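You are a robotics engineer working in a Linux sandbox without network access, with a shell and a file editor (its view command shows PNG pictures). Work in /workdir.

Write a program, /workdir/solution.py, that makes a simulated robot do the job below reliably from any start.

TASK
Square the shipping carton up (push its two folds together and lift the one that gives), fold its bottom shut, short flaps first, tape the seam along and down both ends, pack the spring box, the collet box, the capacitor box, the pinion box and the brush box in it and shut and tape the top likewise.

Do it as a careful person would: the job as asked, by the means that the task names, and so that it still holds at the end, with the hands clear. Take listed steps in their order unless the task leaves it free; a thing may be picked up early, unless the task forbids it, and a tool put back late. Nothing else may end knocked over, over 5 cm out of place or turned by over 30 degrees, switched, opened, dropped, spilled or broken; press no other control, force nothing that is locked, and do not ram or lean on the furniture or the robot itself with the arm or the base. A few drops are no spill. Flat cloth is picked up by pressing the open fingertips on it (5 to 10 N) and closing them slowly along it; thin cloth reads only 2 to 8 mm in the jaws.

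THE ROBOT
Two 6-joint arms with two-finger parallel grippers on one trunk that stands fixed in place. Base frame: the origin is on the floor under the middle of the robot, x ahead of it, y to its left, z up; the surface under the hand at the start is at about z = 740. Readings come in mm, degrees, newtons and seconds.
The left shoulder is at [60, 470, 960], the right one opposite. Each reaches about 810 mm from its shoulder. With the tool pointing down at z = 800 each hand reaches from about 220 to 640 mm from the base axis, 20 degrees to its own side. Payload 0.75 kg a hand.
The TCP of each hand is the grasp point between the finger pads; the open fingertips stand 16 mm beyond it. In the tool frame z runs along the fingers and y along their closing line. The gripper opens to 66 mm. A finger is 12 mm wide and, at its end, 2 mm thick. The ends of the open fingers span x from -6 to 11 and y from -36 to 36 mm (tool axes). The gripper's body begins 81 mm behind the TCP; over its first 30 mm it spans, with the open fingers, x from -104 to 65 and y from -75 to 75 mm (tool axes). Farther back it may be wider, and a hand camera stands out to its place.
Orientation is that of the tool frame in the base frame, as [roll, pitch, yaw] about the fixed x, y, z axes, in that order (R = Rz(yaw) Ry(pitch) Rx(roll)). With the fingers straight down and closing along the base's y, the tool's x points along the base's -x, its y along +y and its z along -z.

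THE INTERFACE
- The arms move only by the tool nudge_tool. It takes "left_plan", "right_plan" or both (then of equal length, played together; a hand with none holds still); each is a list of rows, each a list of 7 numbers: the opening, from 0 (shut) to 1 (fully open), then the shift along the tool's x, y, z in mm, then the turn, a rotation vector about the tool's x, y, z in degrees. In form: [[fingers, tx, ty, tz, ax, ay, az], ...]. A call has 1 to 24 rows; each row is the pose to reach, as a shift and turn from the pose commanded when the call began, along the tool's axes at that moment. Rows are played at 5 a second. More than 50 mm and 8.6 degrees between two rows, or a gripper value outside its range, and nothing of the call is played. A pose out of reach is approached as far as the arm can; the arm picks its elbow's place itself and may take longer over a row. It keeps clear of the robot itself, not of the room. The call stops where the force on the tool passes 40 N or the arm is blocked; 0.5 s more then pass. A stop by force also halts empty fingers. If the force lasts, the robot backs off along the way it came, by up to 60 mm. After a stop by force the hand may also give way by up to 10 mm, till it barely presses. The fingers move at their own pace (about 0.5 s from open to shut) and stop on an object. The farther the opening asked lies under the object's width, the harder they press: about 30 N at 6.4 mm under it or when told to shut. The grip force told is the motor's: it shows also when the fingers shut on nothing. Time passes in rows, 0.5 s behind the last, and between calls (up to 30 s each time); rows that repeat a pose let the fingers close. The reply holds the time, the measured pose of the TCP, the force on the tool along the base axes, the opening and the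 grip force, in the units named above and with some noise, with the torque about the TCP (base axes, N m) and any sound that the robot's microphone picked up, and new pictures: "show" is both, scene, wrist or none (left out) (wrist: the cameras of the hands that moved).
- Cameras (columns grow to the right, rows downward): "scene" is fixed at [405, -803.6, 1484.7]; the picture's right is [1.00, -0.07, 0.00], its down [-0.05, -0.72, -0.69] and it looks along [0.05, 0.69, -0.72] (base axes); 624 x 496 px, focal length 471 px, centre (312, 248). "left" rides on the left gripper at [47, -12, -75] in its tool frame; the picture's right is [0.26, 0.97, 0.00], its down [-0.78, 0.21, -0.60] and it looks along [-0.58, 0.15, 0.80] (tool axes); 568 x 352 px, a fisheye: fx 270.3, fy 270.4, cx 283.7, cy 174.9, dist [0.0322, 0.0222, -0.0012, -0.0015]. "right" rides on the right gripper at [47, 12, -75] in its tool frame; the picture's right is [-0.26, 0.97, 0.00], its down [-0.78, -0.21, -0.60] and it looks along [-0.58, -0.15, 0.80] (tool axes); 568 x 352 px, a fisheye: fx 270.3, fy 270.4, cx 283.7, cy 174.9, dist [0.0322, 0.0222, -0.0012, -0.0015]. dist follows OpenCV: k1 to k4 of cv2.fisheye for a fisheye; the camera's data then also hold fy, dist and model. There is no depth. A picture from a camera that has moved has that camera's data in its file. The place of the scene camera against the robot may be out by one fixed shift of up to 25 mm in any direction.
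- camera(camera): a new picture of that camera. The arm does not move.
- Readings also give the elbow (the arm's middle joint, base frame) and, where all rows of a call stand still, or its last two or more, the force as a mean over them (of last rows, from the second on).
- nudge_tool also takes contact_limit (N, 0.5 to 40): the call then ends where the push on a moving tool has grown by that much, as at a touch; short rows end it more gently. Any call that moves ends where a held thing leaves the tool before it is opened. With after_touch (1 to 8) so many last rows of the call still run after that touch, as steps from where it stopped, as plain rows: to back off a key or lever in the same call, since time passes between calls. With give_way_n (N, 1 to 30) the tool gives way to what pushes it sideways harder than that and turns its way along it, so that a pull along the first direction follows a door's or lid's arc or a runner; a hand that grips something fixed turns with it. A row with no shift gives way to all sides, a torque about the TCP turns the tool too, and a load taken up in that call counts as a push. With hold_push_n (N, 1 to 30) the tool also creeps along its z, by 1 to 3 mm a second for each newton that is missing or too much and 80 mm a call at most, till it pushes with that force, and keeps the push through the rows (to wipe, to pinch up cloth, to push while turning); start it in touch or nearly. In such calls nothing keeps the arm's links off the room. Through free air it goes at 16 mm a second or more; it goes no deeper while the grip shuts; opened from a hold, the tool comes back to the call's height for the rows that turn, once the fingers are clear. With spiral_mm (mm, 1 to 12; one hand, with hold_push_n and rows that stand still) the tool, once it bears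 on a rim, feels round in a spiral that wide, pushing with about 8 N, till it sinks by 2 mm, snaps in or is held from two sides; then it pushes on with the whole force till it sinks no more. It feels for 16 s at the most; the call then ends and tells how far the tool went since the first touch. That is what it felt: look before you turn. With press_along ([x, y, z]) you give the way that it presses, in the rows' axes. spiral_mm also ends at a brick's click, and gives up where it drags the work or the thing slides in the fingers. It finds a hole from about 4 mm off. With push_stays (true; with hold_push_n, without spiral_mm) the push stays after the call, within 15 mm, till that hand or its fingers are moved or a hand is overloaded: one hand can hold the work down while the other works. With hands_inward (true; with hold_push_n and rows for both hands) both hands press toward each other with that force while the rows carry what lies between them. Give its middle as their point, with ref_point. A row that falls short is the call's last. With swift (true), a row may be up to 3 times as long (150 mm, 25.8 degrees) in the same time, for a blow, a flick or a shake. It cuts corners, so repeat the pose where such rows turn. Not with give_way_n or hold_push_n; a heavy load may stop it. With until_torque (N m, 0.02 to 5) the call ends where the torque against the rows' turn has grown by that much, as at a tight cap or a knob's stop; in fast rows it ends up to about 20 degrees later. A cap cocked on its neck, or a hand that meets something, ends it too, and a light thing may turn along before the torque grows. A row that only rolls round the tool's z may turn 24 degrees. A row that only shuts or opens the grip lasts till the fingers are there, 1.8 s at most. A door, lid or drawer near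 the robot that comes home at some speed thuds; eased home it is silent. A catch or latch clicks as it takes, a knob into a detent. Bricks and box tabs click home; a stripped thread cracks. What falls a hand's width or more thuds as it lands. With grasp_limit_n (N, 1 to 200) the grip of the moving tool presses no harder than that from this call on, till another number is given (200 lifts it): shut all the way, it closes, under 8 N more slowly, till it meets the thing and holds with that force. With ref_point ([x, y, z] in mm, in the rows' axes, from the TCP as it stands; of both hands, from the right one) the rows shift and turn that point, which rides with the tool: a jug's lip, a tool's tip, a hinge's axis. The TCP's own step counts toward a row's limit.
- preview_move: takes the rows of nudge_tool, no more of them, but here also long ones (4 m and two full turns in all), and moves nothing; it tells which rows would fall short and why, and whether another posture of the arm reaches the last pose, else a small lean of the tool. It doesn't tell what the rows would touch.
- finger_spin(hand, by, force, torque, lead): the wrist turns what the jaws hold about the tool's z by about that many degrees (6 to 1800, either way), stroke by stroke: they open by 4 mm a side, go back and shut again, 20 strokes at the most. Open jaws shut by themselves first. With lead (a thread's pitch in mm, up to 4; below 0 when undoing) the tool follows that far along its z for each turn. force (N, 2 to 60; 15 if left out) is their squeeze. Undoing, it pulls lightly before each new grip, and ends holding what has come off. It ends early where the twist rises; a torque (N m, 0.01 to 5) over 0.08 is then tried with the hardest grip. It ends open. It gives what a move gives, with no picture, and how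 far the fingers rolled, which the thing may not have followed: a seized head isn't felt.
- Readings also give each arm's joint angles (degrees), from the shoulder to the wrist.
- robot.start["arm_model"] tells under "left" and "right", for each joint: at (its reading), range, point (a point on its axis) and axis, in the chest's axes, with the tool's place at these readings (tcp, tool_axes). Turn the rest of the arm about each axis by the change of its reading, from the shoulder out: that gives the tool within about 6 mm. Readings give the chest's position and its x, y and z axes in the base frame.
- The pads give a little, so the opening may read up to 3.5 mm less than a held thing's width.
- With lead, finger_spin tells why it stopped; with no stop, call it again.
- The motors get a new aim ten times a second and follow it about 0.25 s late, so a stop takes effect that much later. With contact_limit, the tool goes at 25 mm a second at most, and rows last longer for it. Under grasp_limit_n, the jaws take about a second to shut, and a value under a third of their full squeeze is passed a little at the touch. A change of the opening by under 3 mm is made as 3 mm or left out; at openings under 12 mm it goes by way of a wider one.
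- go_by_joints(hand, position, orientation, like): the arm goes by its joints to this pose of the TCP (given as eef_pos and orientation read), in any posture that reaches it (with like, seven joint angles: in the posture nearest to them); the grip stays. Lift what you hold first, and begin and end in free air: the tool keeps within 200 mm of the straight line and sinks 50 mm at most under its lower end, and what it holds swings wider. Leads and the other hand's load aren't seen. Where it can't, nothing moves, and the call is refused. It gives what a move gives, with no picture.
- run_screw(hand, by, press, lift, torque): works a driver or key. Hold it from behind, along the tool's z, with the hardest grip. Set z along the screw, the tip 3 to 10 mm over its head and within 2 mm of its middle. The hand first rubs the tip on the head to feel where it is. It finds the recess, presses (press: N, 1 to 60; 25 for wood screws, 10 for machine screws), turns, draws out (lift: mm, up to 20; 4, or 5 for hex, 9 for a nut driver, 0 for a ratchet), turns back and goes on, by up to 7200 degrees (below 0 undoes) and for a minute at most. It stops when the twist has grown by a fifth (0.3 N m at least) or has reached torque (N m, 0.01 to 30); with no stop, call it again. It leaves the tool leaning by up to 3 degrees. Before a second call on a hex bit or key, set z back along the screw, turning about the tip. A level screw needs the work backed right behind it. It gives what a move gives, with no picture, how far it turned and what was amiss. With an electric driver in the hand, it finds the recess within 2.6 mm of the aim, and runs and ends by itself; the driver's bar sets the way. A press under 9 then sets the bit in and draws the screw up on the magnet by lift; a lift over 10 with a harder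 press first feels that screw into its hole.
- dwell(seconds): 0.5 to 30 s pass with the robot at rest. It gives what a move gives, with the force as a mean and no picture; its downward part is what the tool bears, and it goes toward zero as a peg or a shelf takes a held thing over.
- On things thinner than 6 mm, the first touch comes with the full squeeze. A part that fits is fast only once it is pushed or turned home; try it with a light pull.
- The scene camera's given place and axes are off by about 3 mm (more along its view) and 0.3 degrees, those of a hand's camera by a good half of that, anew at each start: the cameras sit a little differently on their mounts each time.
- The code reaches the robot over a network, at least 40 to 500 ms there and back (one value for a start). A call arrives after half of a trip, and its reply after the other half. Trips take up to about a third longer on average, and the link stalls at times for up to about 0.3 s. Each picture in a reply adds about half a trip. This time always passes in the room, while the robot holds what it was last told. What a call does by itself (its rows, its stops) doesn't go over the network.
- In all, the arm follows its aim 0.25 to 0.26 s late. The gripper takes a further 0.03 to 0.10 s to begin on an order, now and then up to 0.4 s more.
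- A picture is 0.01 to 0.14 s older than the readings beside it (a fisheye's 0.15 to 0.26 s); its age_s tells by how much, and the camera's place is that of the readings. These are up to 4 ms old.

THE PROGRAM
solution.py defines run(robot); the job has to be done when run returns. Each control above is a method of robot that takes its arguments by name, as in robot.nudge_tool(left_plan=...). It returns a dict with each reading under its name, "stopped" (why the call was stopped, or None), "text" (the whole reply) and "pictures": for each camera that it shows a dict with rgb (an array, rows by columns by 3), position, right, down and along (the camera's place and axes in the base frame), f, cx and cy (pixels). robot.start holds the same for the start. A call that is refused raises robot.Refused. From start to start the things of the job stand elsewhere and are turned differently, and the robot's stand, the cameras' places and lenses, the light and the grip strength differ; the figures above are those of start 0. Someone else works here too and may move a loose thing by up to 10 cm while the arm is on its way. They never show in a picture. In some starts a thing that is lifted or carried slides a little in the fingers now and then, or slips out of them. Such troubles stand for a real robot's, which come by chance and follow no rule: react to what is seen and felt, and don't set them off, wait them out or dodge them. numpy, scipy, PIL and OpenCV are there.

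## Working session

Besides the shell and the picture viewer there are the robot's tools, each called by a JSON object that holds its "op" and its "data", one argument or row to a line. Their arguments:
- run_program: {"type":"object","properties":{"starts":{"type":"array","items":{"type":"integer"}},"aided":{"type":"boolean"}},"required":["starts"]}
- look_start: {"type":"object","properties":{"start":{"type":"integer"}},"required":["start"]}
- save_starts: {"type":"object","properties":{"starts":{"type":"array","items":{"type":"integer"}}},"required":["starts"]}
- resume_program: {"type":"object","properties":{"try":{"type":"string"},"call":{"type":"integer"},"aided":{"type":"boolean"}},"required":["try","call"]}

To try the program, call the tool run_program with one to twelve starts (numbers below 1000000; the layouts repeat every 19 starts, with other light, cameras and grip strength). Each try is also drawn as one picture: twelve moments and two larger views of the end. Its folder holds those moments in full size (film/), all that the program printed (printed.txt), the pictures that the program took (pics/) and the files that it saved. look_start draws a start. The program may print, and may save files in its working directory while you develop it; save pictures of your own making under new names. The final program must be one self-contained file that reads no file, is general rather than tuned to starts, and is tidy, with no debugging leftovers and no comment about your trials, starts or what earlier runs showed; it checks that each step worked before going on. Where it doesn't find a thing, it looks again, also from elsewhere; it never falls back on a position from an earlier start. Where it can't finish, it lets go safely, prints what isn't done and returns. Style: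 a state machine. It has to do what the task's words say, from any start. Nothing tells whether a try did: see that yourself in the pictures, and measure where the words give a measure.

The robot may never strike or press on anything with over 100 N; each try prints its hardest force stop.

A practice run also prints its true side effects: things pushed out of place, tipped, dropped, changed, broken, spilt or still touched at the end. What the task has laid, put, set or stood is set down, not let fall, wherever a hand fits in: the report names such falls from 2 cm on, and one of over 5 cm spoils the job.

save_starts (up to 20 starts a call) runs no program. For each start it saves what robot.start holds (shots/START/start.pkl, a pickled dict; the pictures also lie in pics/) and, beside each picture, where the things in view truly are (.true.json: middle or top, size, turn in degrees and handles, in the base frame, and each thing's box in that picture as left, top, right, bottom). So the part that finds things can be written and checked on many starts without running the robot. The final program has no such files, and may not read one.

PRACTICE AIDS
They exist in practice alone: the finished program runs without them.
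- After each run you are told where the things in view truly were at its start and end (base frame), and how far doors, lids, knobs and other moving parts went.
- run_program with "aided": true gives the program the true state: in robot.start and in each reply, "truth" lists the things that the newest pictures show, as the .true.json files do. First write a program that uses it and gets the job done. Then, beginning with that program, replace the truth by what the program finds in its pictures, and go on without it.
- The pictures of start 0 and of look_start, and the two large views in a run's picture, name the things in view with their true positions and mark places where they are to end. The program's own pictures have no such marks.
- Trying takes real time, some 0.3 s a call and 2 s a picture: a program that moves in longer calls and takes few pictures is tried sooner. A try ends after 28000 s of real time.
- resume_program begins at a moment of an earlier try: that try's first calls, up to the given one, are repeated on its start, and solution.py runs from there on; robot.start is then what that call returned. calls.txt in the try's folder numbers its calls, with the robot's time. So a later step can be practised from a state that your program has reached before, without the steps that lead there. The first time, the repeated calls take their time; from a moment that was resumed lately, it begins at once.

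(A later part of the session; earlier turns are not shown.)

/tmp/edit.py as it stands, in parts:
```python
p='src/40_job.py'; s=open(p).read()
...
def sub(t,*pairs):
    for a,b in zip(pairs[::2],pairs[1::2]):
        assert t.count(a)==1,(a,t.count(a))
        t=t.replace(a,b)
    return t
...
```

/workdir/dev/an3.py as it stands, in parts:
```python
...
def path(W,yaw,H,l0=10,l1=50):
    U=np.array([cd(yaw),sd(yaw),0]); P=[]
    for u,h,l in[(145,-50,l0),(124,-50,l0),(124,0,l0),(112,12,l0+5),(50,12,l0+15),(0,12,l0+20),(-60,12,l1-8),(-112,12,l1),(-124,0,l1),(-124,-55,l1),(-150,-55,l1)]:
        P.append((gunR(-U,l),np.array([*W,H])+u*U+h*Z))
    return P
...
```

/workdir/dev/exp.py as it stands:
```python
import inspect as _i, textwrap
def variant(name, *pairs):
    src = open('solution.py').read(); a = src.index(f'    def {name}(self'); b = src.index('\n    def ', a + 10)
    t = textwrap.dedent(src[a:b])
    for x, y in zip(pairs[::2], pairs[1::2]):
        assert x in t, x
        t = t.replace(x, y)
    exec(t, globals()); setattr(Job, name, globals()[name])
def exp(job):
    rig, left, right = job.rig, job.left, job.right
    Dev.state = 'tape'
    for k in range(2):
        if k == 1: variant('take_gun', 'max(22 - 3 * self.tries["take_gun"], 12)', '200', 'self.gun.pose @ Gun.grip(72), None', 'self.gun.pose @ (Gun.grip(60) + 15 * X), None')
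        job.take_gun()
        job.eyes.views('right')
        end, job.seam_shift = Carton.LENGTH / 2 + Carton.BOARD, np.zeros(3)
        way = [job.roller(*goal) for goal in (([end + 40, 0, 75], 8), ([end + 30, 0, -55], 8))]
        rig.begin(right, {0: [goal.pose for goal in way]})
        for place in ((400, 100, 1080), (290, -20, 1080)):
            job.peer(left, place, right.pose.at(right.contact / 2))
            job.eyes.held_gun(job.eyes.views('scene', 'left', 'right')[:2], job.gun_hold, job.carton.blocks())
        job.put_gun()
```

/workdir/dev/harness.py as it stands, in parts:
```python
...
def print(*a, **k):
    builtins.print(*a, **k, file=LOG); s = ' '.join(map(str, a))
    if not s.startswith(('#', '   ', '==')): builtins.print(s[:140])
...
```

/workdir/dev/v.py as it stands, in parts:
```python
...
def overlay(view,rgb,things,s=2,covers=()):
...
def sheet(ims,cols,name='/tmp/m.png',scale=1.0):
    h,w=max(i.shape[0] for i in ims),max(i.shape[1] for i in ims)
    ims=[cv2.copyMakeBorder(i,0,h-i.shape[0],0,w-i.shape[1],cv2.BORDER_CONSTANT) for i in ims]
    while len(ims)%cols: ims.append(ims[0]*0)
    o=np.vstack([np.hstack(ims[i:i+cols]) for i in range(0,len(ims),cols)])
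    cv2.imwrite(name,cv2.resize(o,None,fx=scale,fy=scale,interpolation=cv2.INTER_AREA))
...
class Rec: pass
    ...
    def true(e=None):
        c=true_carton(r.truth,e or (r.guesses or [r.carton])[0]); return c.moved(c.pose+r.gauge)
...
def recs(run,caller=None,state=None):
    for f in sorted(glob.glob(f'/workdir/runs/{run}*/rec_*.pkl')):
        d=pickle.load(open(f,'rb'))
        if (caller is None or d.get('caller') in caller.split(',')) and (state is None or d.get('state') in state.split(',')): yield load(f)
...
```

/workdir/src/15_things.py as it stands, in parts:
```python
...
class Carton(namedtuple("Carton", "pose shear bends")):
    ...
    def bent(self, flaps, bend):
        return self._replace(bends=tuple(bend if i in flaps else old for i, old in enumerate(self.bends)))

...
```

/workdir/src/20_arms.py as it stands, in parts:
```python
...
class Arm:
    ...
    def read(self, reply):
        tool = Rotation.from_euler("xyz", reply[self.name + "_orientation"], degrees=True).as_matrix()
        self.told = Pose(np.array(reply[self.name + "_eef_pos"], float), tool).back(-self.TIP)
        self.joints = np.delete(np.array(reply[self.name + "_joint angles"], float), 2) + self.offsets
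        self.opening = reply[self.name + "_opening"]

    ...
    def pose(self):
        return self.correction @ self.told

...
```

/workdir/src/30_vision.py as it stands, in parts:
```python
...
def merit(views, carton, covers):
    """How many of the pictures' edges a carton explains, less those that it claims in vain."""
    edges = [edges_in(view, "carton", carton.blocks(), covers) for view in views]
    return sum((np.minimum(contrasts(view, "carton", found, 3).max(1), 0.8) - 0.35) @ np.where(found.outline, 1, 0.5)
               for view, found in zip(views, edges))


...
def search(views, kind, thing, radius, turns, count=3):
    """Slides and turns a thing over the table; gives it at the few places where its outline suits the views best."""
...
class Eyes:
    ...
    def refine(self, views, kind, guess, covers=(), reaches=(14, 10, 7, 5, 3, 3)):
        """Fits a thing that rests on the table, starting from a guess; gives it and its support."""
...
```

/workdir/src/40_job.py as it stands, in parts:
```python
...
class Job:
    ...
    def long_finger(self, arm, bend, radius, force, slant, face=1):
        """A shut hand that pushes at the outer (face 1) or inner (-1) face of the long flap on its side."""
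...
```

View /tmp/m.png

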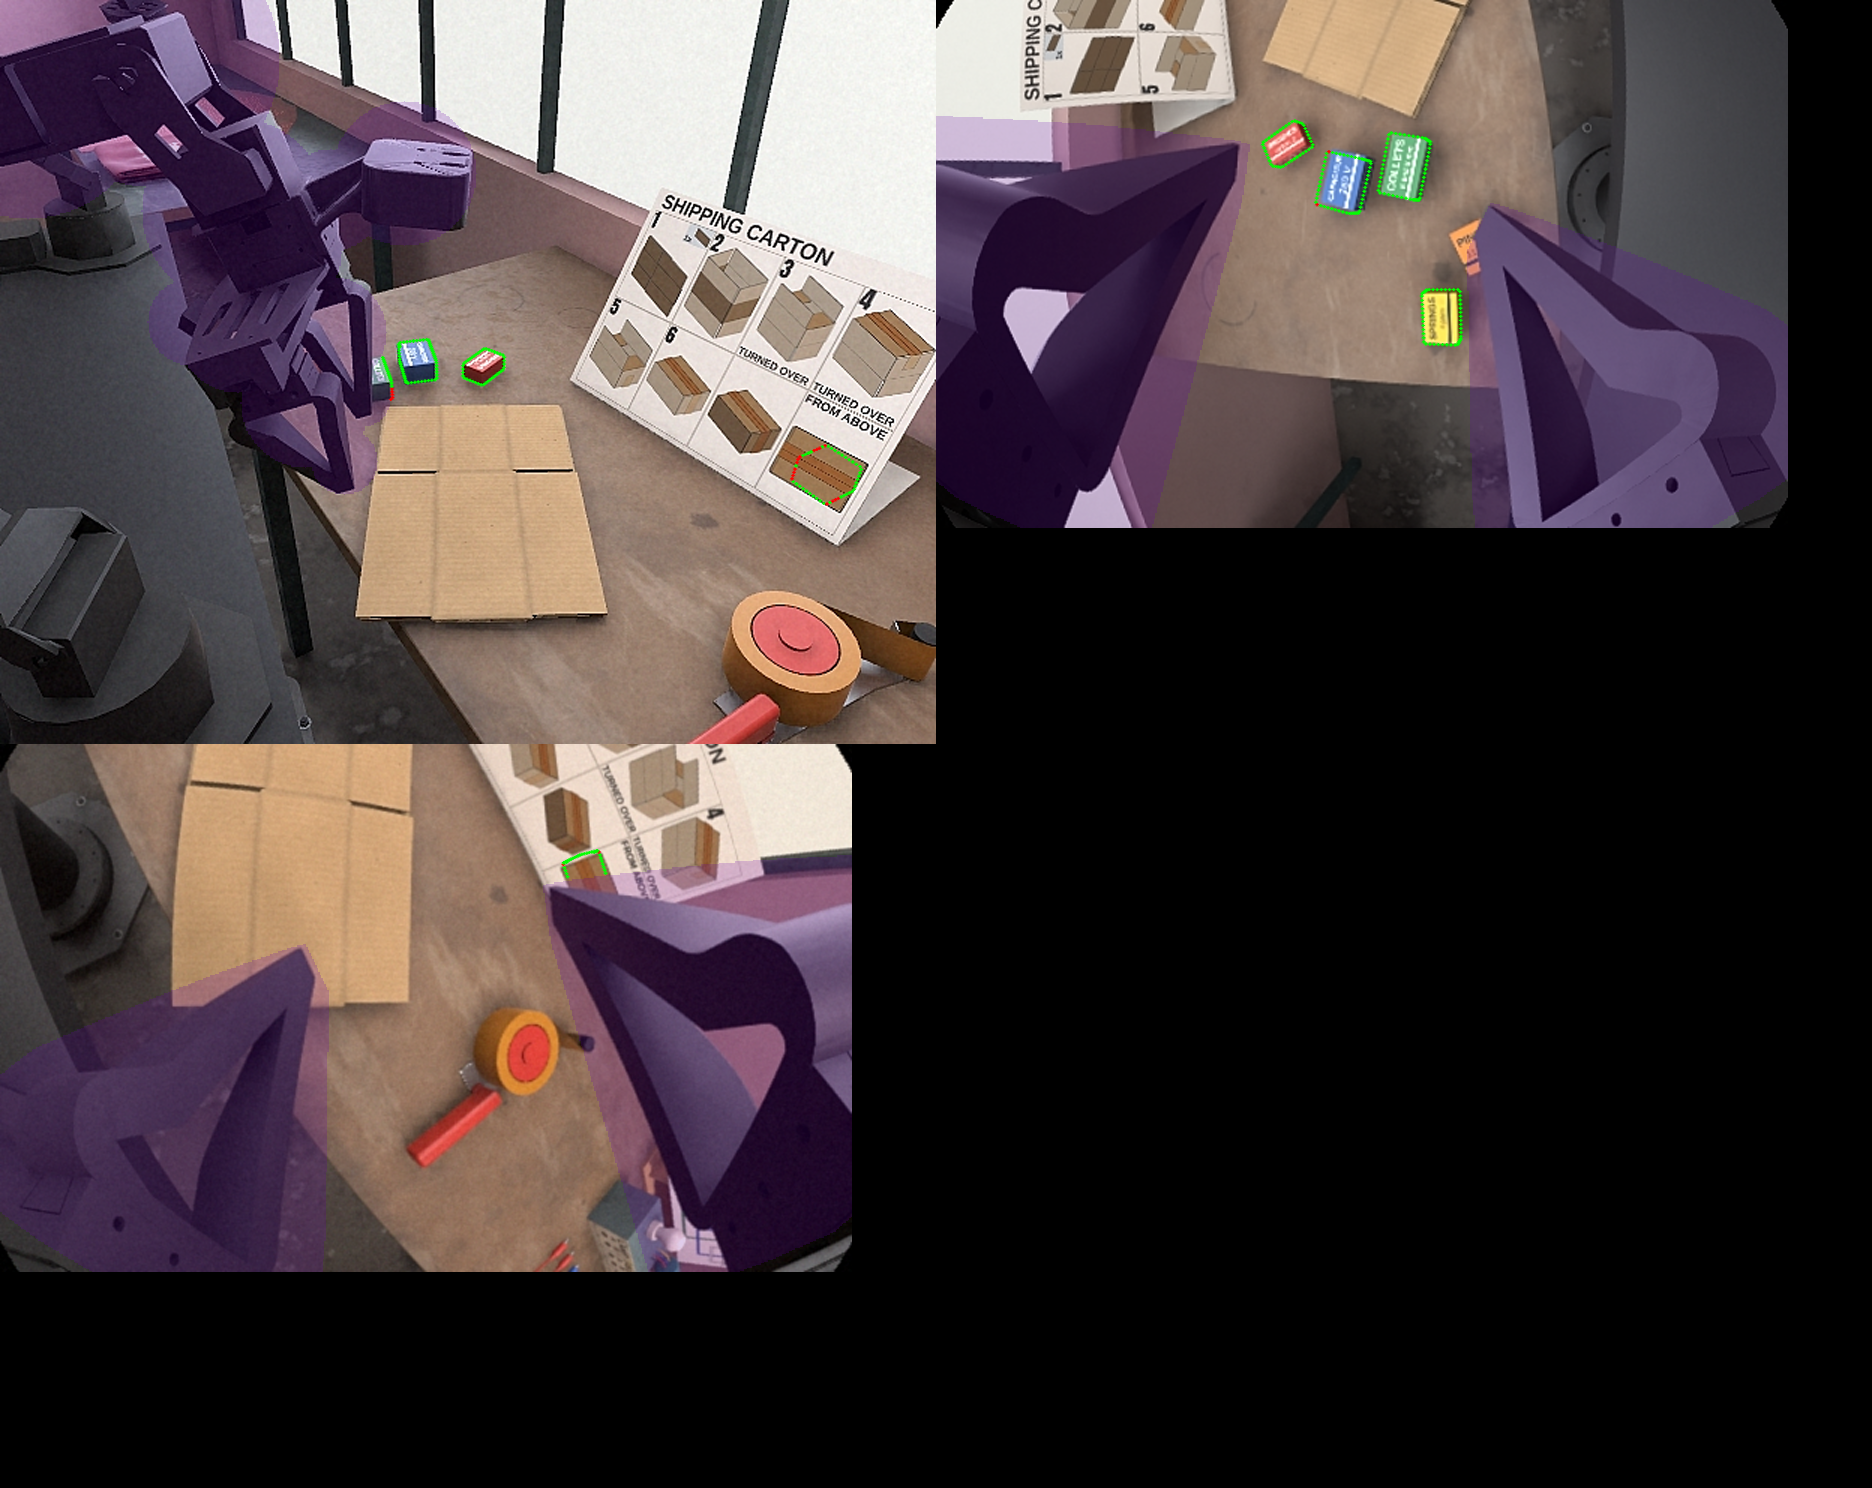

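```bash
cd /workdir; python - <<'E'
exec(open('/workdir/dev/v.py').read())
rs=list(recs('116_start1018',caller='inspect'))
for r in rs[-6:-2]:
    t=r.true(); c,_=r.E.refine(r.views,'carton',t,r.covers,(5,3,3))
    print(r.name,[np.round(g.bends[:4]) for g in r.guesses], np.round(c.bends[:4]))
    for v in r.views:
        print('  ',v.name,v.pose.p.round(),' '.join(f'{merit([v],c.bent([2],b),r.covers):.0f}' for b in np.arange(-92,101,8)))
    print('   all',' '.join(f'{b}:{merit(r.views,c.bent([2],b),r.covers):.0f}' for b in np.arange(-92,101,8)))
r=rs[-4]; t=r.true(); c,_=r.E.refine(r.views,'carton',t,r.covers,(5,3,3))
ims=[overlay(v,v.rgb,[('carton',k)],s=1.3,covers=r.covers) for k in (c,c.bent([2],-53)) for v in r.views]
sheet(ims,3,scale=0.8)
E
```

```text
116_start1018:147 [array([0., 0., 0., 0.]), array([ 1.,  3., -3., -4.])] [-0.  2. -3.  2.]
   scene [  144. -1408.  1807.] 42 43 43 46 46 47 47 49 50 51 48 47 47 41 40 39 38 38 39 39 38 38 39 39 38
   left [ 367.  261. 1099.] 43 43 43 43 47 54 54 54 55 55 58 59 57 54 53 53 52 53 54 55 54 52 52 53 53
   right [ 186. -259. 1131.] 23 24 24 25 26 26 26 25 25 25 28 30 28 27 27 27 27 27 27 27 26 25 26 27 27
   all -92:109 -84:110 -76:110 -68:115 -60:119 -52:126 -44:127 -36:129 -28:130 -20:131 -12:134 -4:135 4:131 12:123 20:120 28:120 36:117 44:118 52:120 60:121 68:118 76:116 84:117 92:119 100:118
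116_start1018:165 [array([-0.,  2., 30., -1.]), array([-0.,  2., -3., -1.])] [-0.  2. 29.  3.]
   scene [  144. -1408.  1807.] 48 47 49 50 52 52 52 54 52 53 49 48 48 48 48 49 46 42 43 42 41 41 41 41 42
   left [ 368.  259. 1102.] 43 43 44 46 49 56 52 51 49 49 50 52 56 57 57 55 60 61 58 56 55 53 53 52 52
   right [ 184. -260. 1130.] 26 26 26 27 27 27 28 27 28 28 28 29 30 31 30 30 29 29 29 28 28 29 30 30 30
   all -92:117 -84:117 -76:118 -68:123 -60:128 -52:135 -44:131 -36:132 -28:128 -20:129 -12:127 -4:129 4:134 12:136 20:136 28:135 36:135 44:131 52:130 60:126 68:124 76:123 84:125 92:123 100:124
116_start1018:181 [array([30.,  2., 21.,  1.]), array([-1.,  2., 21.,  1.])] [32.  2. 31.  3.]
   scene [  144. -1408.  1807.] 58 58 58 59 61 62 62 65 62 63 58 57 58 58 58 59 55 52 53 51 51 51 51 50 52
   left [ 367.  260. 1101.] 53 53 53 56 59 65 62 61 58 59 59 61 63 63 64 62 66 66 65 62 62 61 62 62 62
   right [ 185. -260. 1130.] 21 22 22 22 22 22 23 23 23 23 24 25 26 26 26 26 28 24 24 24 24 25 26 26 26
   all -92:132 -84:133 -76:133 -68:138 -60:143 -52:150 -44:148 -36:148 -28:144 -20:144 -12:141 -4:144 4:147 12:147 20:148 28:147 36:149 44:143 52:142 60:137 68:137 76:137 84:139 92:138 100:139
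116_start1018:200 [array([32.,  2., 30., -0.]), array([ 32.,   2., -53.,  -0.])] [32.  2. 28.  3.]
   scene [  144. -1408.  1807.] 57 59 59 60 62 63 63 66 63 63 58 58 58 58 59 59 55 53 53 51 51 51 51 51 52
   left [ 367.  258. 1102.] 52 52 53 55 58 65 61 60 58 58 59 60 62 62 62 61 66 65 64 61 61 60 61 61 61
   right [ 186. -259. 1130.] 18 19 19 20 20 20 21 20 21 20 21 23 23 23 23 23 23 22 22 22 22 22 23 24 23
   all -92:127 -84:129 -76:131 -68:135 -60:140 -52:147 -44:145 -36:146 -28:141 -20:141 -12:138 -4:141 4:144 12:143 20:144 28:143 36:144 44:140 52:139 60:134 68:134 76:134 84:135 92:135 100:136
```

View /tmp/m.png

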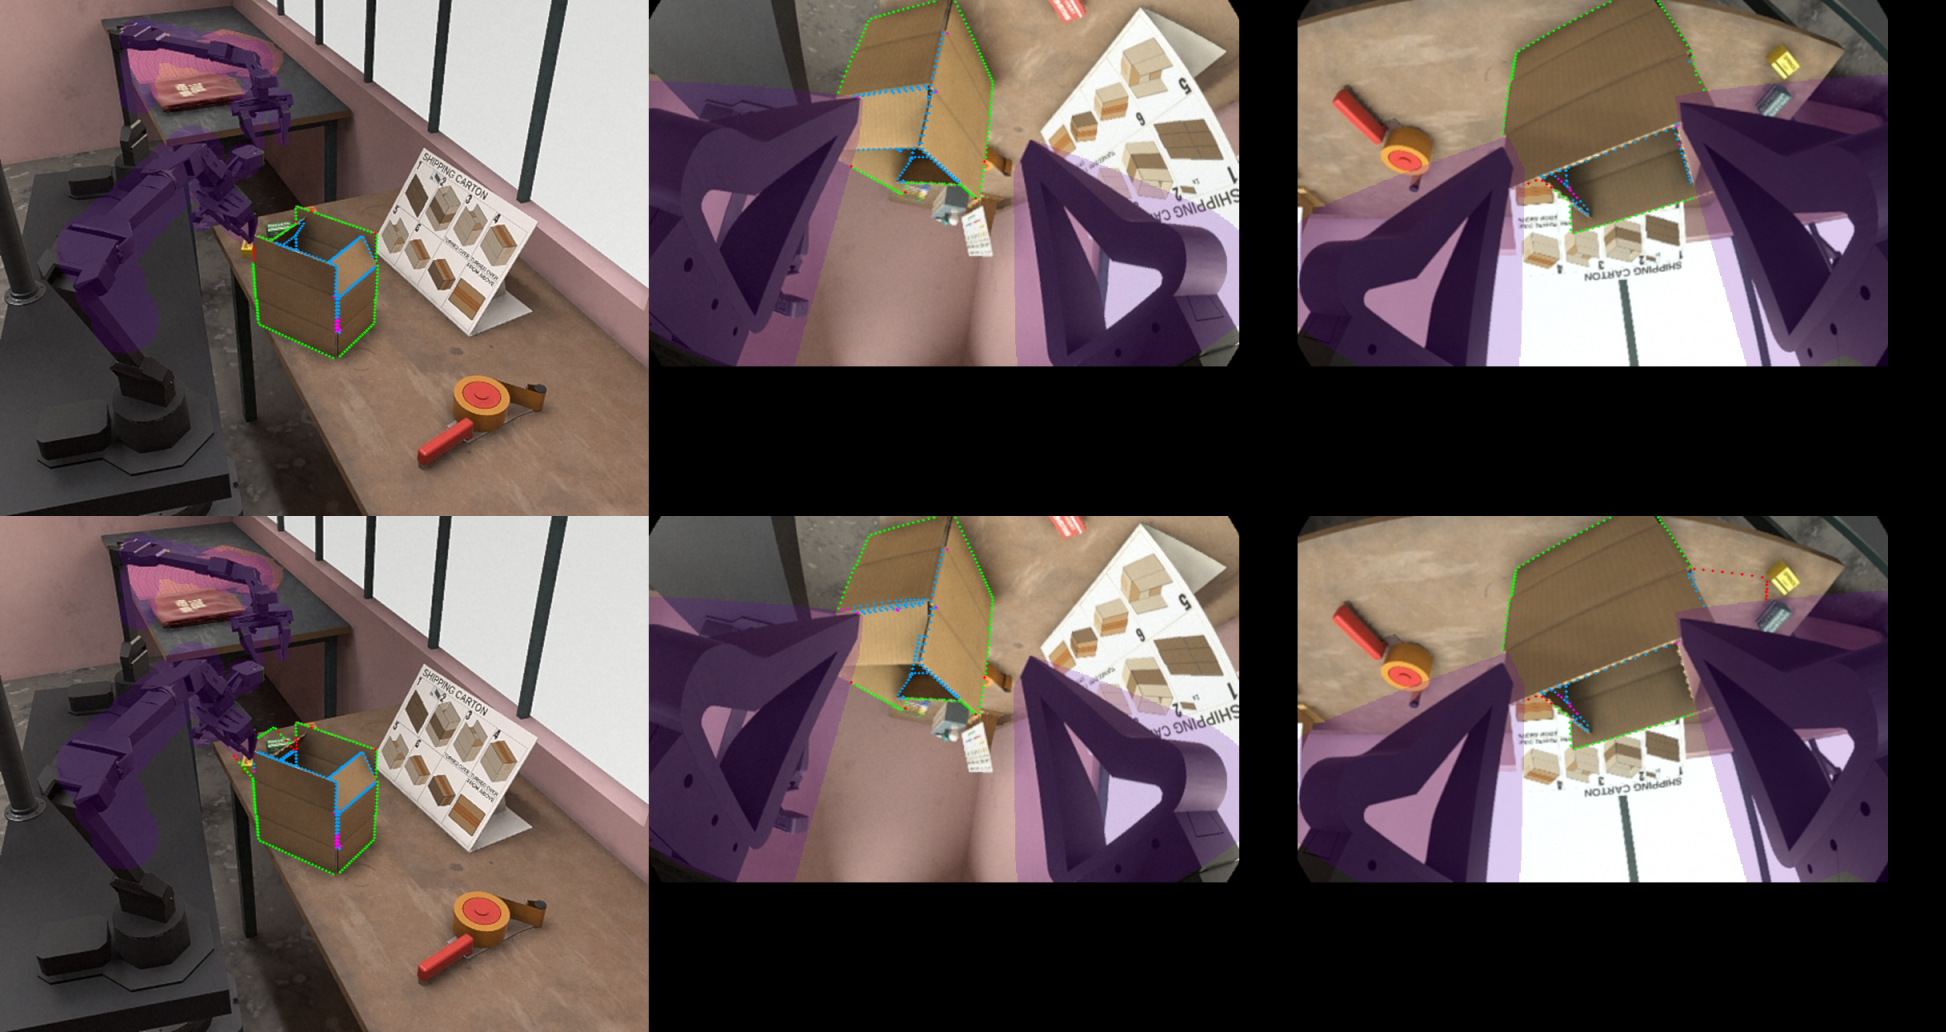

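```bash
cd /workdir; df -h . | tail -1; ls runs/*/log.txt | cut -d/ -f2 | cut -d_ -f1 | sort | uniq -c | awk '$1>=4{printf "%s:%s ",$2,$1}'; echo; ls runs/*/rec_*.pkl | cut -d/ -f2 | cut -d_ -f1 | sort | uniq -c | awk '{printf "%s:%s ",$2,$1}'; echo; python - <<'E'
import glob,re
for f in sorted(glob.glob('/workdir/runs/1[01]*/log.txt')):
    L=open(f).read().split('\n'); cur=None; out=[]
    for l in L:
        if l.startswith('=='):
            cur=[] if l.endswith('fold_long') else None
            if cur is not None: out.append(cur)
        elif cur is not None and l.startswith('#') and re.match(r'#\d+ \[[-\d. ]+\]',l):
            m=re.search(r'b(-?\d+)/(-?\d+)/(-?\d+)/(-?\d+)',l)
            if m: cur.append((int(m[2]),int(m[4])))
    def s(c):
        k=[p for p in c if max(p)>=20]
        worst=max(c,key=lambda p:abs(p[0]-p[1])) if c else None
        return f'{k[0] if k else None}>{worst}>{c[-1] if c else None}'
    if out and any(c and (max(abs(p[0]-p[1]) for p in c)>17 or min(c[-1])<80) for c in out): print(f.split('/')[-2],len(out),' | '.join(map(s,out)))
E
```

```text
/dev/vda        252G   15G   67G  18% /
090:4 096:6 099:12 101:10 103:10 109:8 111:12 112:12 113:12 
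085:63 086:27 087:85 089:1 090:246 091:14 093:14 095:4 096:358 097:1 098:21 099:834 100:5 101:906 102:7 103:864 104:73 105:19 106:46 107:68 108:16 109:743 110:10 111:1171 112:1166 113:1155 116:102 
101_start16 2 (38, 32)>(76, 58)>(90, 83) | (32, 16)>(50, 30)>(90, 88)
101_start19 1 (15, 21)>(81, 61)>(90, 80)
101_start24 2 (16, 20)>(82, 58)>(90, 84) | (30, 16)>(75, 56)>(90, 87)
101_start34 2 (37, 31)>(76, 56)>(90, 81) | (32, 17)>(47, 31)>(90, 85)
101_start36 2 (30, 31)>(75, 57)>(90, 90) | (28, 19)>(46, 33)>(90, 88)
103_start1 2 (39, 34)>(82, 58)>(90, 78) | (32, 10)>(32, 10)>(90, 85)
103_start19 3 (15, 24)>(26, 40)>(90, 90) | (22, 4)>(63, 43)>(90, 80) | (90, 47)>(90, 47)>(90, 87)
103_start25 3 (33, 20)>(33, 20)>(90, 86) | (32, 19)>(-20, -41)>(90, 87) | (90, 53)>(90, 53)>(90, 90)
103_start28 2 (16, 20)>(81, 60)>(90, 90) | (36, 5)>(36, 5)>(90, 87)
103_start31 2 (19, 21)>(82, 62)>(91, 79) | (39, 23)>(39, 23)>(90, 90)
103_start34 4 (16, 20)>(74, 58)>(90, 84) | (2, 31)>(-14, 40)>(-14, 40) | (2, 29)>(5, 41)>(5, 4) | (11, 28)>(16, 38)>(90, 90)
103_start4 2 (32, 20)>(78, 60)>(90, 90) | (28, 17)>(47, 31)>(90, 89)
109_start21 2 (14, 20)>(89, 80)>(90, 90) | (21, 5)>(-15, -37)>(90, 90)
109_start26 2 (45, 31)>(81, 57)>(90, 76) | (36, 22)>(52, 36)>(90, 90)
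109_start27 2 (44, 31)>(77, 58)>(90, 90) | (26, 14)>(46, 28)>(90, 86)
109_start37 2 (12, 20)>(83, 61)>(90, 89) | (37, 16)>(64, 42)>(90, 84)
109_start43 2 (27, 33)>(76, 58)>(90, 82) | (33, 8)>(33, 8)>(90, 89)
111_start61 2 (18, 25)>(76, 61)>(90, 90) | (20, 2)>(49, 30)>(90, 81)
111_start63 2 (20, 16)>(81, 61)>(90, 82) | (23, -4)>(23, -4)>(90, 83)
111_start66 2 (35, 20)>(77, 61)>(90, 82) | (24, 2)>(24, 2)>(90, 84)
111_start68 2 (22, 21)>(80, 60)>(91, 80) | (24, 28)>(-16, -37)>(90, 89)
111_start69 2 (20, 20)>(89, 76)>(90, 90) | (33, 16)>(76, 58)>(90, 88)
111_start70 2 (18, 25)>(30, 41)>(90, 90) | (22, 4)>(22, 4)>(90, 90)
111_start74 2 (24, 17)>(62, 45)>(90, 90) | (20, 0)>(51, 29)>(90, 83)
112_start101 2 (38, 32)>(77, 58)>(90, 90) | (29, 17)>(74, 58)>(90, 86)
112_start104 2 (21, 18)>(50, 30)>(90, 81) | (36, 24)>(52, 38)>(90, 90)
112_start83 2 (32, 37)>(90, 77)>(90, 90) | (21, 1)>(21, 1)>(90, 83)
112_start84 2 (13, 22)>(17, 39)>(90, 90) | (21, 1)>(21, 1)>(90, 85)
112_start86 2 (37, 33)>(79, 58)>(90, 90) | (30, 11)>(30, 11)>(90, 88)
112_start94 2 (14, 20)>(73, 60)>(90, 82) | (30, 14)>(51, 28)>(90, 83)
112_start95 2 (34, 19)>(34, 19)>(90, 84) | (31, 20)>(-22, -40)>(90, 90)
112_start96 2 (36, 31)>(73, 58)>(90, 90) | (27, 14)>(46, 28)>(90, 83)
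112_start99 2 (21, 18)>(80, 58)>(90, 90) | (29, 19)>(46, 33)>(90, 88)
113_start106 2 (33, 34)>(90, 75)>(90, 83) | (37, 18)>(37, 18)>(90, 87)
113_start107 2 (17, 24)>(76, 63)>(90, 90) | (33, 9)>(33, 9)>(90, 89)
113_start108 2 (22, 21)>(79, 64)>(91, 79) | (21, 27)>(-21, -44)>(90, 90)
113_start111 2 (12, 20)>(79, 61)>(90, 82) | (34, 17)>(-20, -39)>(90, 88)
113_start112 2 (21, 19)>(73, 60)>(90, 90) | (20, 2)>(20, 2)>(90, 88)
113_start113 2 (35, 35)>(89, 78)>(90, 84) | (22, 0)>(22, 0)>(90, 82)
113_start115 2 (39, 33)>(78, 58)>(90, 78) | (32, 10)>(32, 10)>(90, 87)
113_start116 2 (15, 21)>(76, 60)>(90, 90) | (34, 9)>(34, 9)>(90, 88)
113_start119 2 (36, 35)>(79, 59)>(90, 82) | (20, 0)>(49, 28)>(90, 87)
116_start20003 5 (11, 21)>(-23, 33)>(-23, 33) | (-8, 27)>(-9, 45)>(-9, 45) | (-8, 28)>(-9, 45)>(-9, 45) | (-8, 27)>(-9, 45)>(-9, 45) | (-8, 28)>(-8, 45)>(-8, 45)
```

```bash
cd /workdir; cp -r src keep/src_115; python - <<'E'
import sys; sys.path.insert(0,'/workdir/dev'); from ed import F
F('40').sub('''        def beside(arm, slant):
            touch = self.long_finger(arm, starts[arm], 58, 1, slant, face)
''','''        def radius(arm, bend):
            """The carton floats between the fingers, so the softer flap runs ahead; a low finger does not slip over its edge."""
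            low = max(52 - 0.3 * (starts[arm] - min(starts.values())), 42)
            return np.interp(bend, [0, 30, 48, 90], [62, low, low, 62]) if face > 0 else 56

        def beside(arm, slant):
            touch = self.long_finger(arm, starts[arm], min(radius(arm, starts[arm]) + 2, 58), 1, slant, face)
''','''            force = np.interp(gone, [0, 20, 70, 90], [2, 5, 6, 9])
            return self.long_finger(arm, starts[arm] + face * gone, 59 + 3 * face, force, slants[arm], face)
''','''            bend, force = starts[arm] + face * gone, np.interp(gone, [0, 20, 70, 90], [2, 5, 6, 9])
            return self.long_finger(arm, bend, radius(arm, bend), force, slants[arm], face)
''')
E
python dev/build.py dev resume=116_start20003:fold_long nth=0 stop=take_gun; cat dev/build.py | head -40
```

```text
try runs/116_start20003 call 171
"""build.py [final] | build.py dev [key=value ...]   keys: resume=RUN:STATE[#n] stop=STATE truth=0/1"""
import sys,glob,pickle,os
src=''.join(open(f).read() for f in sorted(glob.glob('/workdir/src/*.py')))
a=sys.argv[1:]
if a and a[0]=='dev':
    cfg=dict(x.split('=',1) for x in a[1:])
    if 'resume' in cfg:
        run,name=cfg['resume'].split(':'); run=glob.glob(f'/workdir/runs/{run}*')[0]
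        fs=sorted(glob.glob(f'{run}/ck_*_{name}.pkl')) or sorted(glob.glob(f'{run}/ck_{name}_*.pkl'))
        cfg['resume']=fs[int(cfg.get('nth',0))]; print('try',run[9:],'call',int(os.path.basename(cfg['resume']).split('_')[1]))
    src+='\n\nCFG = '+repr(cfg)+'\n'+open('/workdir/dev/harness.py').read()
    if cfg.get('at','').startswith('exp'): src+='\n'+open('/workdir/dev/exp.py').read()
else:
    import re
    src=re.sub(r'^ *self\.note\(.*\n','',src,flags=re.M).replace('\n    def note(self, what):\n        pass\n','')
    assert 'note(' not in src and 'CFG' not in src
open('/workdir/solution.py','w').write(src)
compile(src,'solution.py','exec')
```

{"op": "resume_program", "data": {
  "try": "runs/116_start20003",
  "call": 171,
  "aided": true
}}

```text
start 20003: the program ran to its end; ended at 1041 s after 210 calls; force stops 0; side effects: none; picture: runs/117_start20003/film.png
truly, at the start (base frame, mm): shipping carton middle [468.0, -144.0, 742.0], turned -75.0 degrees; spring box middle [331.0, 90.0, 753.0], turned 2.0 degrees; shipping carton inside top [428.0, -155.0, 818.0], turned -75.0 degrees; collet box middle [566.0, 96.0, 755.0], turned 117.0 degrees; capacitor box middle [478.0, 195.0, 756.0], turned -23.0 degrees; pinion box middle [328.0, 183.0, 758.0], turned -26.0 degrees; brush box middle [438.0, 68.0, 752.0], turned 55.0 degrees; shipping carton left bottom flap middle [380.0, -131.0, 748.0], turned to 0.0 degrees (shut 90.0, open 0.0); shipping carton front bottom flap middle [385.0, -166.0, 742.0], turned to 0.0 degrees (shut 90.0, open 0.0); shipping carton left wall middle [459.0, -110.0, 748.0], turned to 2.0 degrees (shut 90.0, open 0.0); shipping carton back bottom flap middle [424.0, -311.0, 751.0], turned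 to 0.0 degrees (shut 90.0, open 0.0); shipping carton left top flap middle [539.0, -88.0, 748.0], turned to 0.0 degrees (shut 90.0, open 0.0); shipping carton back wall middle [507.0, -288.0, 751.0], turned to 178.0 degrees (shut 90.0, open 0.0); shipping carton front top flap middle [552.0, -121.0, 742.0], turned to 0.0 degrees (shut 90.0, open 0.0); shipping carton right bottom flap middle [437.0, -344.0, 744.0], turned to -0.0 degrees (shut 90.0, open 0.0); shipping carton right wall middle [517.0, -322.0, 744.0], turned to 2.0 degrees (shut 90.0, open 0.0)
truly, at the end (base frame, mm): shipping carton middle [400.0, -215.0, 864.0], turned -45.0 degrees; spring box middle [331.0, 90.0, 753.0], turned 2.0 degrees; shipping carton inside top [454.0, -161.0, 906.0], turned -45.0 degrees; collet box middle [566.0, 96.0, 755.0], turned 117.0 degrees; capacitor box middle [478.0, 195.0, 756.0], turned -23.0 degrees; pinion box middle [328.0, 183.0, 758.0], turned -26.0 degrees; brush box middle [422.0, 265.0, 752.0], turned 0.0 degrees; shipping carton front bottom flap middle [416.0, -199.0, 943.0], turned to 35.1 degrees (shut 90.0, open 0.0)
truly, parts that move: shipping carton left bottom flap turns from 90 (shut) to 0 (open) degrees: 0 at the start, -0.6 to 142.6 on the way, 88.3 at the end; shipping carton front bottom flap turns from 90 (shut) to 0 (open) degrees: 0 at the start, -1.5 to 64 on the way, 35.1 at the end; shipping carton left wall turns from 90 (shut) to 0 (open) degrees: 2 at the start, 2 to 135 on the way, 87.6 at the end; shipping carton back bottom flap turns from 90 (shut) to 0 (open) degrees: 0 at the start, -5.5 to 19.5 on the way, 6.6 at the end; shipping carton left top flap turns from 90 (shut) to 0 (open) degrees: 0 at the start, 0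 to 0 on the way, -0 at the end; shipping carton back wall turns from 90 (shut) to 0 (open) degrees: 178 at the start, 45 to 178 on the way, 92.4 at the end; shipping carton front top flap turns from 90 (shut) to 0 (open) degrees: 0 at the start, 0 to 4.7 on the way, 1.1 at the end; shipping carton right bottom flap turns from 90 (shut) to 0 (open) degrees: -0 at the start, -0 to 146.1 on the way, 87.9 at the end
Giving up at 'fold_long': the bottom is not shut and taped; the spring box is not packed; the collet box is not packed; the capacitor box is
end r=375 cpu=41
```

```bash
cd /workdir; head -42 runs/117_start20003/log.txt | cut -c1-170; sed -n 120,200p dev/harness.py
```

```text
== #171 t=496 r=0 fold_long
#173 [(-53, 42), (15, 32)] l[0 0 5]o0 r[0 1 1]o0 C[ 448 -160  864] y-47 t0 w87 b92/-1/89/-2
   locate 0.96 d[1 1 0] y-0 w1 b-0/-0/0/-0  C[ 448 -160  864] y-47 t0 w87 b92/-1/89/-2 
#181 [0. 0.] l[ 2  3 -6]o0 r[ 1 -2  0]o0 C[ 447 -162  865] y-47 t0 w87 b90/5/89/8
#182 [0.6 0.1] l[ 9  7 -1]o0 r[ 2 -1  3]o0 C[ 448 -162  864] y-47 t0 w87 b89/11/89/21
#183 [2.6 0.1] l[ 6  5 -2]o0 r[ 2 -1  2]o0 C[ 446 -163  864] y-47 t0 w87 b89/13/88/24
#184 [3.9 0.1] l[ 1  3 -2]o0 r[ 2 -1  1]o0 C[ 443 -165  864] y-46 t0 w88 b89/15/88/27
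#185 [ 4.3 -0.1] l[ 4  5 -6]o0 r[ 1 -2 -3]o0 C[ 439 -170  864] y-45 t0 w87 b89/20/89/45
#186 [ 4.7 -0.3] l[-49 -24 -25]o0 r[ 0  0 -3]o0 C[ 385 -220  864] y-33 t0 w87 b88/7/89/28
#187 [-2.  -0.6] l[-18  -8 -16]o0 r[-1 -2 -4]o0 C[ 385 -219  864] y-33 t0 w88 b88/7/88/29
#188 [-2.  -1.1] l[ -8  -2 -17]o0 r[-2 -2 -5]o0 C[ 385 -219  864] y-33 t0 w88 b88/7/88/41
#189 [-2. -2.] l[ -3   4 -24]o0 r[-3 -2 -5]o0 C[ 386 -218  864] y-33 t0 w88 b88/6/89/52
   carton 0.97 d[1 2 0] y0 w1 b-1/-0/-1/-0  C[ 391 -206  864] y-34 t0 w87 b88/6/89/28 4s
== #196 t=556 r=45 place
   locate 0.95 d[2 2 0] y0 w1 b1/-0/1/-1  C[ 391 -206  864] y-34 t0 w87 b88/6/89/28 
#201 (1, 0, -40, 45, 1) r[ 0 -2  3]o66 C[ 391 -206  864] y-34 t0 w87 b88/6/89/28
#202 around r[-1  3  5]o66 C[ 395 -208  864] y-34 t0 w87 b88/6/89/28
#204 pinched r[1 1 4]o3 C[ 401 -207  864] y-33 t0 w88 b88/7/88/28
#205 carried r[1 0 1]o3 C[ 453 -164  865] y-45 t1 w88 b88/6/88/28
   carton 0.97 d[2 2 0] y-0 w1 b-0/1/0/1  C[ 453 -165  864] y-45 t0 w88 b88/7/88/28 4s
== #214 t=602 r=76 fold_long
#217 [(-53, 42), (15, 32)] l[-1 -1  5]o0 r[-1  1  1]o0 C[ 453 -165  864] y-45 t0 w88 b88/7/88/28
   locate 0.98 d[1 1 0] y-0 w1 b-0/-0/0/-0  C[ 453 -165  864] y-45 t0 w88 b88/7/88/28 
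#223 [0. 0.] l[ 1  2 -8]o0 r[ 1 -1  0]o0 C[ 444 -174  864] y-44 t0 w88 b88/10/88/40
#224 [-0.2  0.1] l[ 8  7 -5]o0 r[ 1 -2 -2]o0 C[ 443 -176  864] y-44 t0 w87 b88/12/89/46
#225 [1. 0.] l[17 14 -7]o0 r[ 0 -2 -3]o0 C[ 443 -176  864] y-44 t0 w87 b88/13/89/57
#226 [ 2.9 -0.1] l[15 12 -8]o0 r[ 0 -2 -3]o0 C[ 441 -178  864] y-44 t0 w87 b88/13/89/59
#227 [ 4.4 -0.3] l[-38 -18 -22]o0 r[ 1  0 -1]o0 C[ 400 -218  864] y-33 t0 w87 b88/7/89/31
#228 [-2.  -0.6] l[-17  -7 -16]o0 r[ 0 -1 -3]o0 C[ 394 -221  864] y-30 t0 w87 b88/7/89/31
#229 [-2.  -1.1] l[ -6  -1 -12]o0 r[-2 -1 -3]o0 C[ 394 -221  864] y-30 t0 w87 b88/7/89/37
#230 [-2.  -1.6] l[ -2   3 -19]o0 r[-1  0 -3]o0 C[ 394 -221  864] y-30 t0 w87 b88/7/89/49
   carton 0.96 d[1 1 0] y0 w1 b-0/0/-1/1  C[ 396 -213  864] y-30 t0 w87 b88/7/89/31 4s
== #238 t=665 r=120 place
   locate 0.95 d[2 3 0] y-0 w1 b1/-0/1/-1  C[ 396 -213  864] y-30 t0 w87 b88/7/89/31 
#243 (1, 0, -40, 45, 1) r[ 0 -1  3]o66 C[ 396 -213  864] y-30 t0 w87 b88/7/89/31
#244 around r[-1  2  3]o66 C[ 401 -215  864] y-31 t0 w87 b88/6/89/31
#246 pinched r[-1  1  1]o3 C[ 403 -214  865] y-31 t1 w87 b88/6/89/31
#247 carried r[0 1 3]o3 C[ 454 -162  868] y-46 t2 w88 b88/5/88/31
   carton 0.96 d[1 1 0] y0 w1 b0/1/0/0  C[ 453 -165  864] y-46 t0 w88 b88/7/88/31 
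== #256 t=710 r=150 fold_long
#259 [(-53, 42), (15, 32)] l[-1 -1  5]o0 r[0 1 1]o0 C[ 453 -165  864] y-46 t0 w88 b88/7/88/31
   locate 0.98 d[1 2 0] y0 w1 b-0/-0/0/-0  C[ 453 -165  864] y-46 t0 w88 b88/7/88/31 
    if job.gun_hold is not None and c and 'red tape gun' in T:
        g = c.lid.inverse() @ true_gun(T, job.right.pose @ job.gun_hold.inverse())
        out += f" roller{g.at(Gun.ROLLER).round().astype(int)} lean{azimuth([-g.R[2, 0], g.R[0, 0]]):.0f}"
        h = (c.lid @ g).inverse() @ job.right.pose; out += f" hold{h.p.round().astype(int)} s{azimuth([h.R[0, 2], -h.R[2, 2]]):.0f}"
    if isinstance(what, tuple) and what[1:2] and str(what[1]) + ' box' in T and c and what[0] == 'down':
        t = T[what[1] + ' box']; out += f" box{c.pose.local(t['centre'] + Dev.gauge).round().astype(int)} y{wrap(t['yaw'] - c.yaw, 90):.0f} t{t.get('tilt')}"
    for name in CFG.get('snap', '').split(',') if CFG.get('snap') and Dev.state in CFG.get('snapin', Dev.state) else []:
        cv2.imwrite(f'snap_{rig.robot.n:04d}_{name}.png', np.asarray(rig.call('camera', camera=name)['pictures'][name]['rgb'])[:, :, ::-1])
    print(out, *[h[:40] for h in rig.robot.heard]); rig.robot.heard.clear()
Job.note = note
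_play = Rig.play; PLAYS = open('plays.txt', 'w', buffering=1)
def play(s, tracks, **o):
    _play(s, tracks, **o)
    for a in tracks:
        sent = a.posture(a.sent + a.base) + a.offsets
        PLAYS.write(repr((s.robot.n, Dev.state, a.name, bool(a.synced), a.load is not None, *[np.round(v, 3).tolist() for v in (a.aim, a.drift, a.trim, a.push, a.joints, sent)])) + '\n')
Rig.play = play
Rig.note = lambda s, what: note(Dev.job, what)
def save(job, name):
    rig = job.rig; robot, obs = rig.robot, rig.obstacles; rig.robot = rig.obstacles = None
    pickle.dump((job, Dev.gauge), open(f'ck_{robot.n:04d}_{name}.pkl', 'wb')); rig.robot, rig.obstacles = robot, obs
class Loader(pickle.Unpickler):
    def find_class(s, m, n): return globals()[n] if n in globals() and not m.startswith(('numpy', 'scipy', 'builtins', 'collections')) else super().find_class(m, n)
def run(robot):
    import types
    m = sys.modules.get(Job.__module__)
    if m is None or getattr(m, 'Job', None) is not Job:
        m = sys.modules[Job.__module__] = types.ModuleType(Job.__module__); m.__dict__.update(globals())
    Dev.t0 = time.time()
    if 'resume' in CFG:
        Dev.n0 = int(CFG['resume'].split('/')[-1].split('_')[1])
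        job, Dev.gauge = Loader(open(CFG['resume'], 'rb')).load(); job.rig.robot = Counted(robot, Dev.n0)
        job.rig.obstacles = lambda: job.clutter() + (job.carton.blocks() if job.carton else [])
        fresh = Job(types.SimpleNamespace(start={**robot.start, 'pictures': {'scene': {'position': [0, 0, 0]}}})); job.__dict__ = {**fresh.__dict__, **job.__dict__}; job.eyes.__dict__ = {**fresh.eyes.__dict__, **job.eyes.__dict__}
        job.rig.__dict__ = {**fresh.rig.__dict__, **job.rig.__dict__}
        for a in job.rig.arms: a.__dict__ = {**Arm(a.name, robot.start).__dict__, **a.__dict__}
    else: job = Job(Counted(robot))
    Dev.job = job
    try: globals()[CFG['at']](job) if 'at' in CFG else job.run()
    except Stop: pass
    print('\n' * 0 + f'end r={time.time() - Dev.t0:.0f} cpu={time.process_time():.0f}')
```

```bash
cd /workdir; grep -n "calibrate" runs/116_start20003/log.txt; python dev/build.py dev resume=116_start20003:fold_long nth=0 stop=inspect snap=left,right,scene snapin=fold_long
```

```text
4:   calibrate gauge [-4.  -0.9  0.4] [ 0.2 -0.3  0.1  0.7  0.8 -2.6] [0.7 7.8 1.1] [-0.8  0.3  0.   3.2 -0.   1.1] [-1.7 -5.  -0.8] 
try runs/116_start20003 call 171
```

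{"op": "resume_program", "data": {
  "try": "runs/116_start20003",
  "call": 171,
  "aided": true
}}

```text
start 20003: the program ran to its end; ended at 556 s after 48 calls; force stops 0; side effects: none; picture: runs/118_start20003/film.png
truly, at the start (base frame, mm): shipping carton middle [468.0, -144.0, 742.0], turned -75.0 degrees; spring box middle [331.0, 90.0, 753.0], turned 2.0 degrees; shipping carton inside top [428.0, -155.0, 818.0], turned -75.0 degrees; collet box middle [566.0, 96.0, 755.0], turned 117.0 degrees; capacitor box middle [478.0, 195.0, 756.0], turned -23.0 degrees; pinion box middle [328.0, 183.0, 758.0], turned -26.0 degrees; brush box middle [438.0, 68.0, 752.0], turned 55.0 degrees; shipping carton left bottom flap middle [380.0, -131.0, 748.0], turned to 0.0 degrees (shut 90.0, open 0.0); shipping carton front bottom flap middle [385.0, -166.0, 742.0], turned to 0.0 degrees (shut 90.0, open 0.0); shipping carton left wall middle [459.0, -110.0, 748.0], turned to 2.0 degrees (shut 90.0, open 0.0); shipping carton back bottom flap middle [424.0, -311.0, 751.0], turned to 0.0 degrees (shut 90.0, open 0.0); shipping carton left top flap middle [539.0, -88.0, 748.0], turned to 0.0 degrees (shut 90.0, open 0.0); shipping carton back wall middle [507.0, -288.0, 751.0], turned to 178.0 degrees (shut 90.0, open 0.0); shipping carton front top flap middle [552.0, -121.0, 742.0], turned to 0.0 degrees (shut 90.0, open 0.0); shipping carton right bottom flap middle [437.0, -344.0, 744.0], turned to -0.0 degrees (shut 90.0, open 0.0); shipping carton right wall middle [517.0, -322.0, 744.0], turned to 2.0 degrees (shut 90.0, open 0.0)
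truly, at the end (base frame, mm): shipping carton middle [349.0, -267.0, 864.0], turned -32.0 degrees; shipping carton inside top [390.0, -202.0, 906.0], turned -32.0 degrees; collet box middle [566.0, 96.0, 755.0], turned 117.0 degrees; capacitor box middle [478.0, 195.0, 756.0], turned -23.0 degrees; pinion box middle [328.0, 183.0, 758.0], turned -26.0 degrees; brush box middle [422.0, 265.0, 752.0], turned 0.0 degrees; shipping carton back bottom flap middle [435.0, -143.0, 950.0], turned to 2.8 degrees (shut 90.0, open 0.0); shipping carton front bottom flap middle [358.0, -253.0, 946.0], turned to 27.0 degrees (shut 90.0, open 0.0); shipping carton left bottom flap middle [330.0, -166.0, 909.0], turned to 88.7 degrees (shut 90.0, open 0.0); shipping carton right bottom flap middle [456.0, -242.0, 909.0], turned to 88.4 degrees (shut 90.0, open 0.0); shipping carton back wall middle [437.0, -141.0, 864.0], turned to 92.6 degrees (shut 90.0, open 0.0); shipping carton left wall middle [298.0, -144.0, 864.0], turned to 87.4 degrees (shut 90.0, open 0.0); shipping carton right wall middle [487.0, -264.0, 864.0], turned to 87.4 degrees (shut 90.0, open 0.0); shipping carton back top flap middle [436.0, -141.0, 778.0], turned to 0.7 degrees (shut 90.0, open 0.0); shipping carton front top flap middle [349.0, -267.0, 778.0], turned to -0.1 degrees (shut 90.0, open 0.0); shipping carton right top flap middle [487.0, -264.0, 782.0], turned to -0.0 degrees (shut 90.0, open 0.0)
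truly, parts that move: shipping carton left bottom flap turns from 90 (shut) to 0 (open) degrees: 0 at the start, 0 to 88.8 on the way, 88.7 at the end; shipping carton front bottom flap turns from 90 (shut) to 0 (open) degrees: 0 at the start, -1.5 to 51.6 on the way, 27 at the end; shipping carton left wall turns from 90 (shut) to 0 (open) degrees: 2 at the start, 2 to 88 on the way, 87.4 at the end; shipping carton back bottom flap turns from 90 (shut) to 0 (open) degrees: 0 at the start, -1.2 to 15.2 on the way, 2.8 at the end; shipping carton left top flap turns from 90 (shut) to 0 (open) degrees: 0 at the start, 0 to 0 on the way, -0 at the end; shipping carton back wall turns from 90 (shut) to 0 (open) degrees: 178 at the start, 92 to 178 on the way, 92.6 at the end; shipping carton front top flap turns from 90 (shut) to 0 (open) degrees: 0 at the start, -0.1 to 6.6 on the way, -0.1 at the end; shipping carton right bottom flap turns from 90 (shut) to 0 (open) degrees: -0 at the start, -0 to 91.7 on the way, 88.4 at the end
end r=57 cpu=2
```

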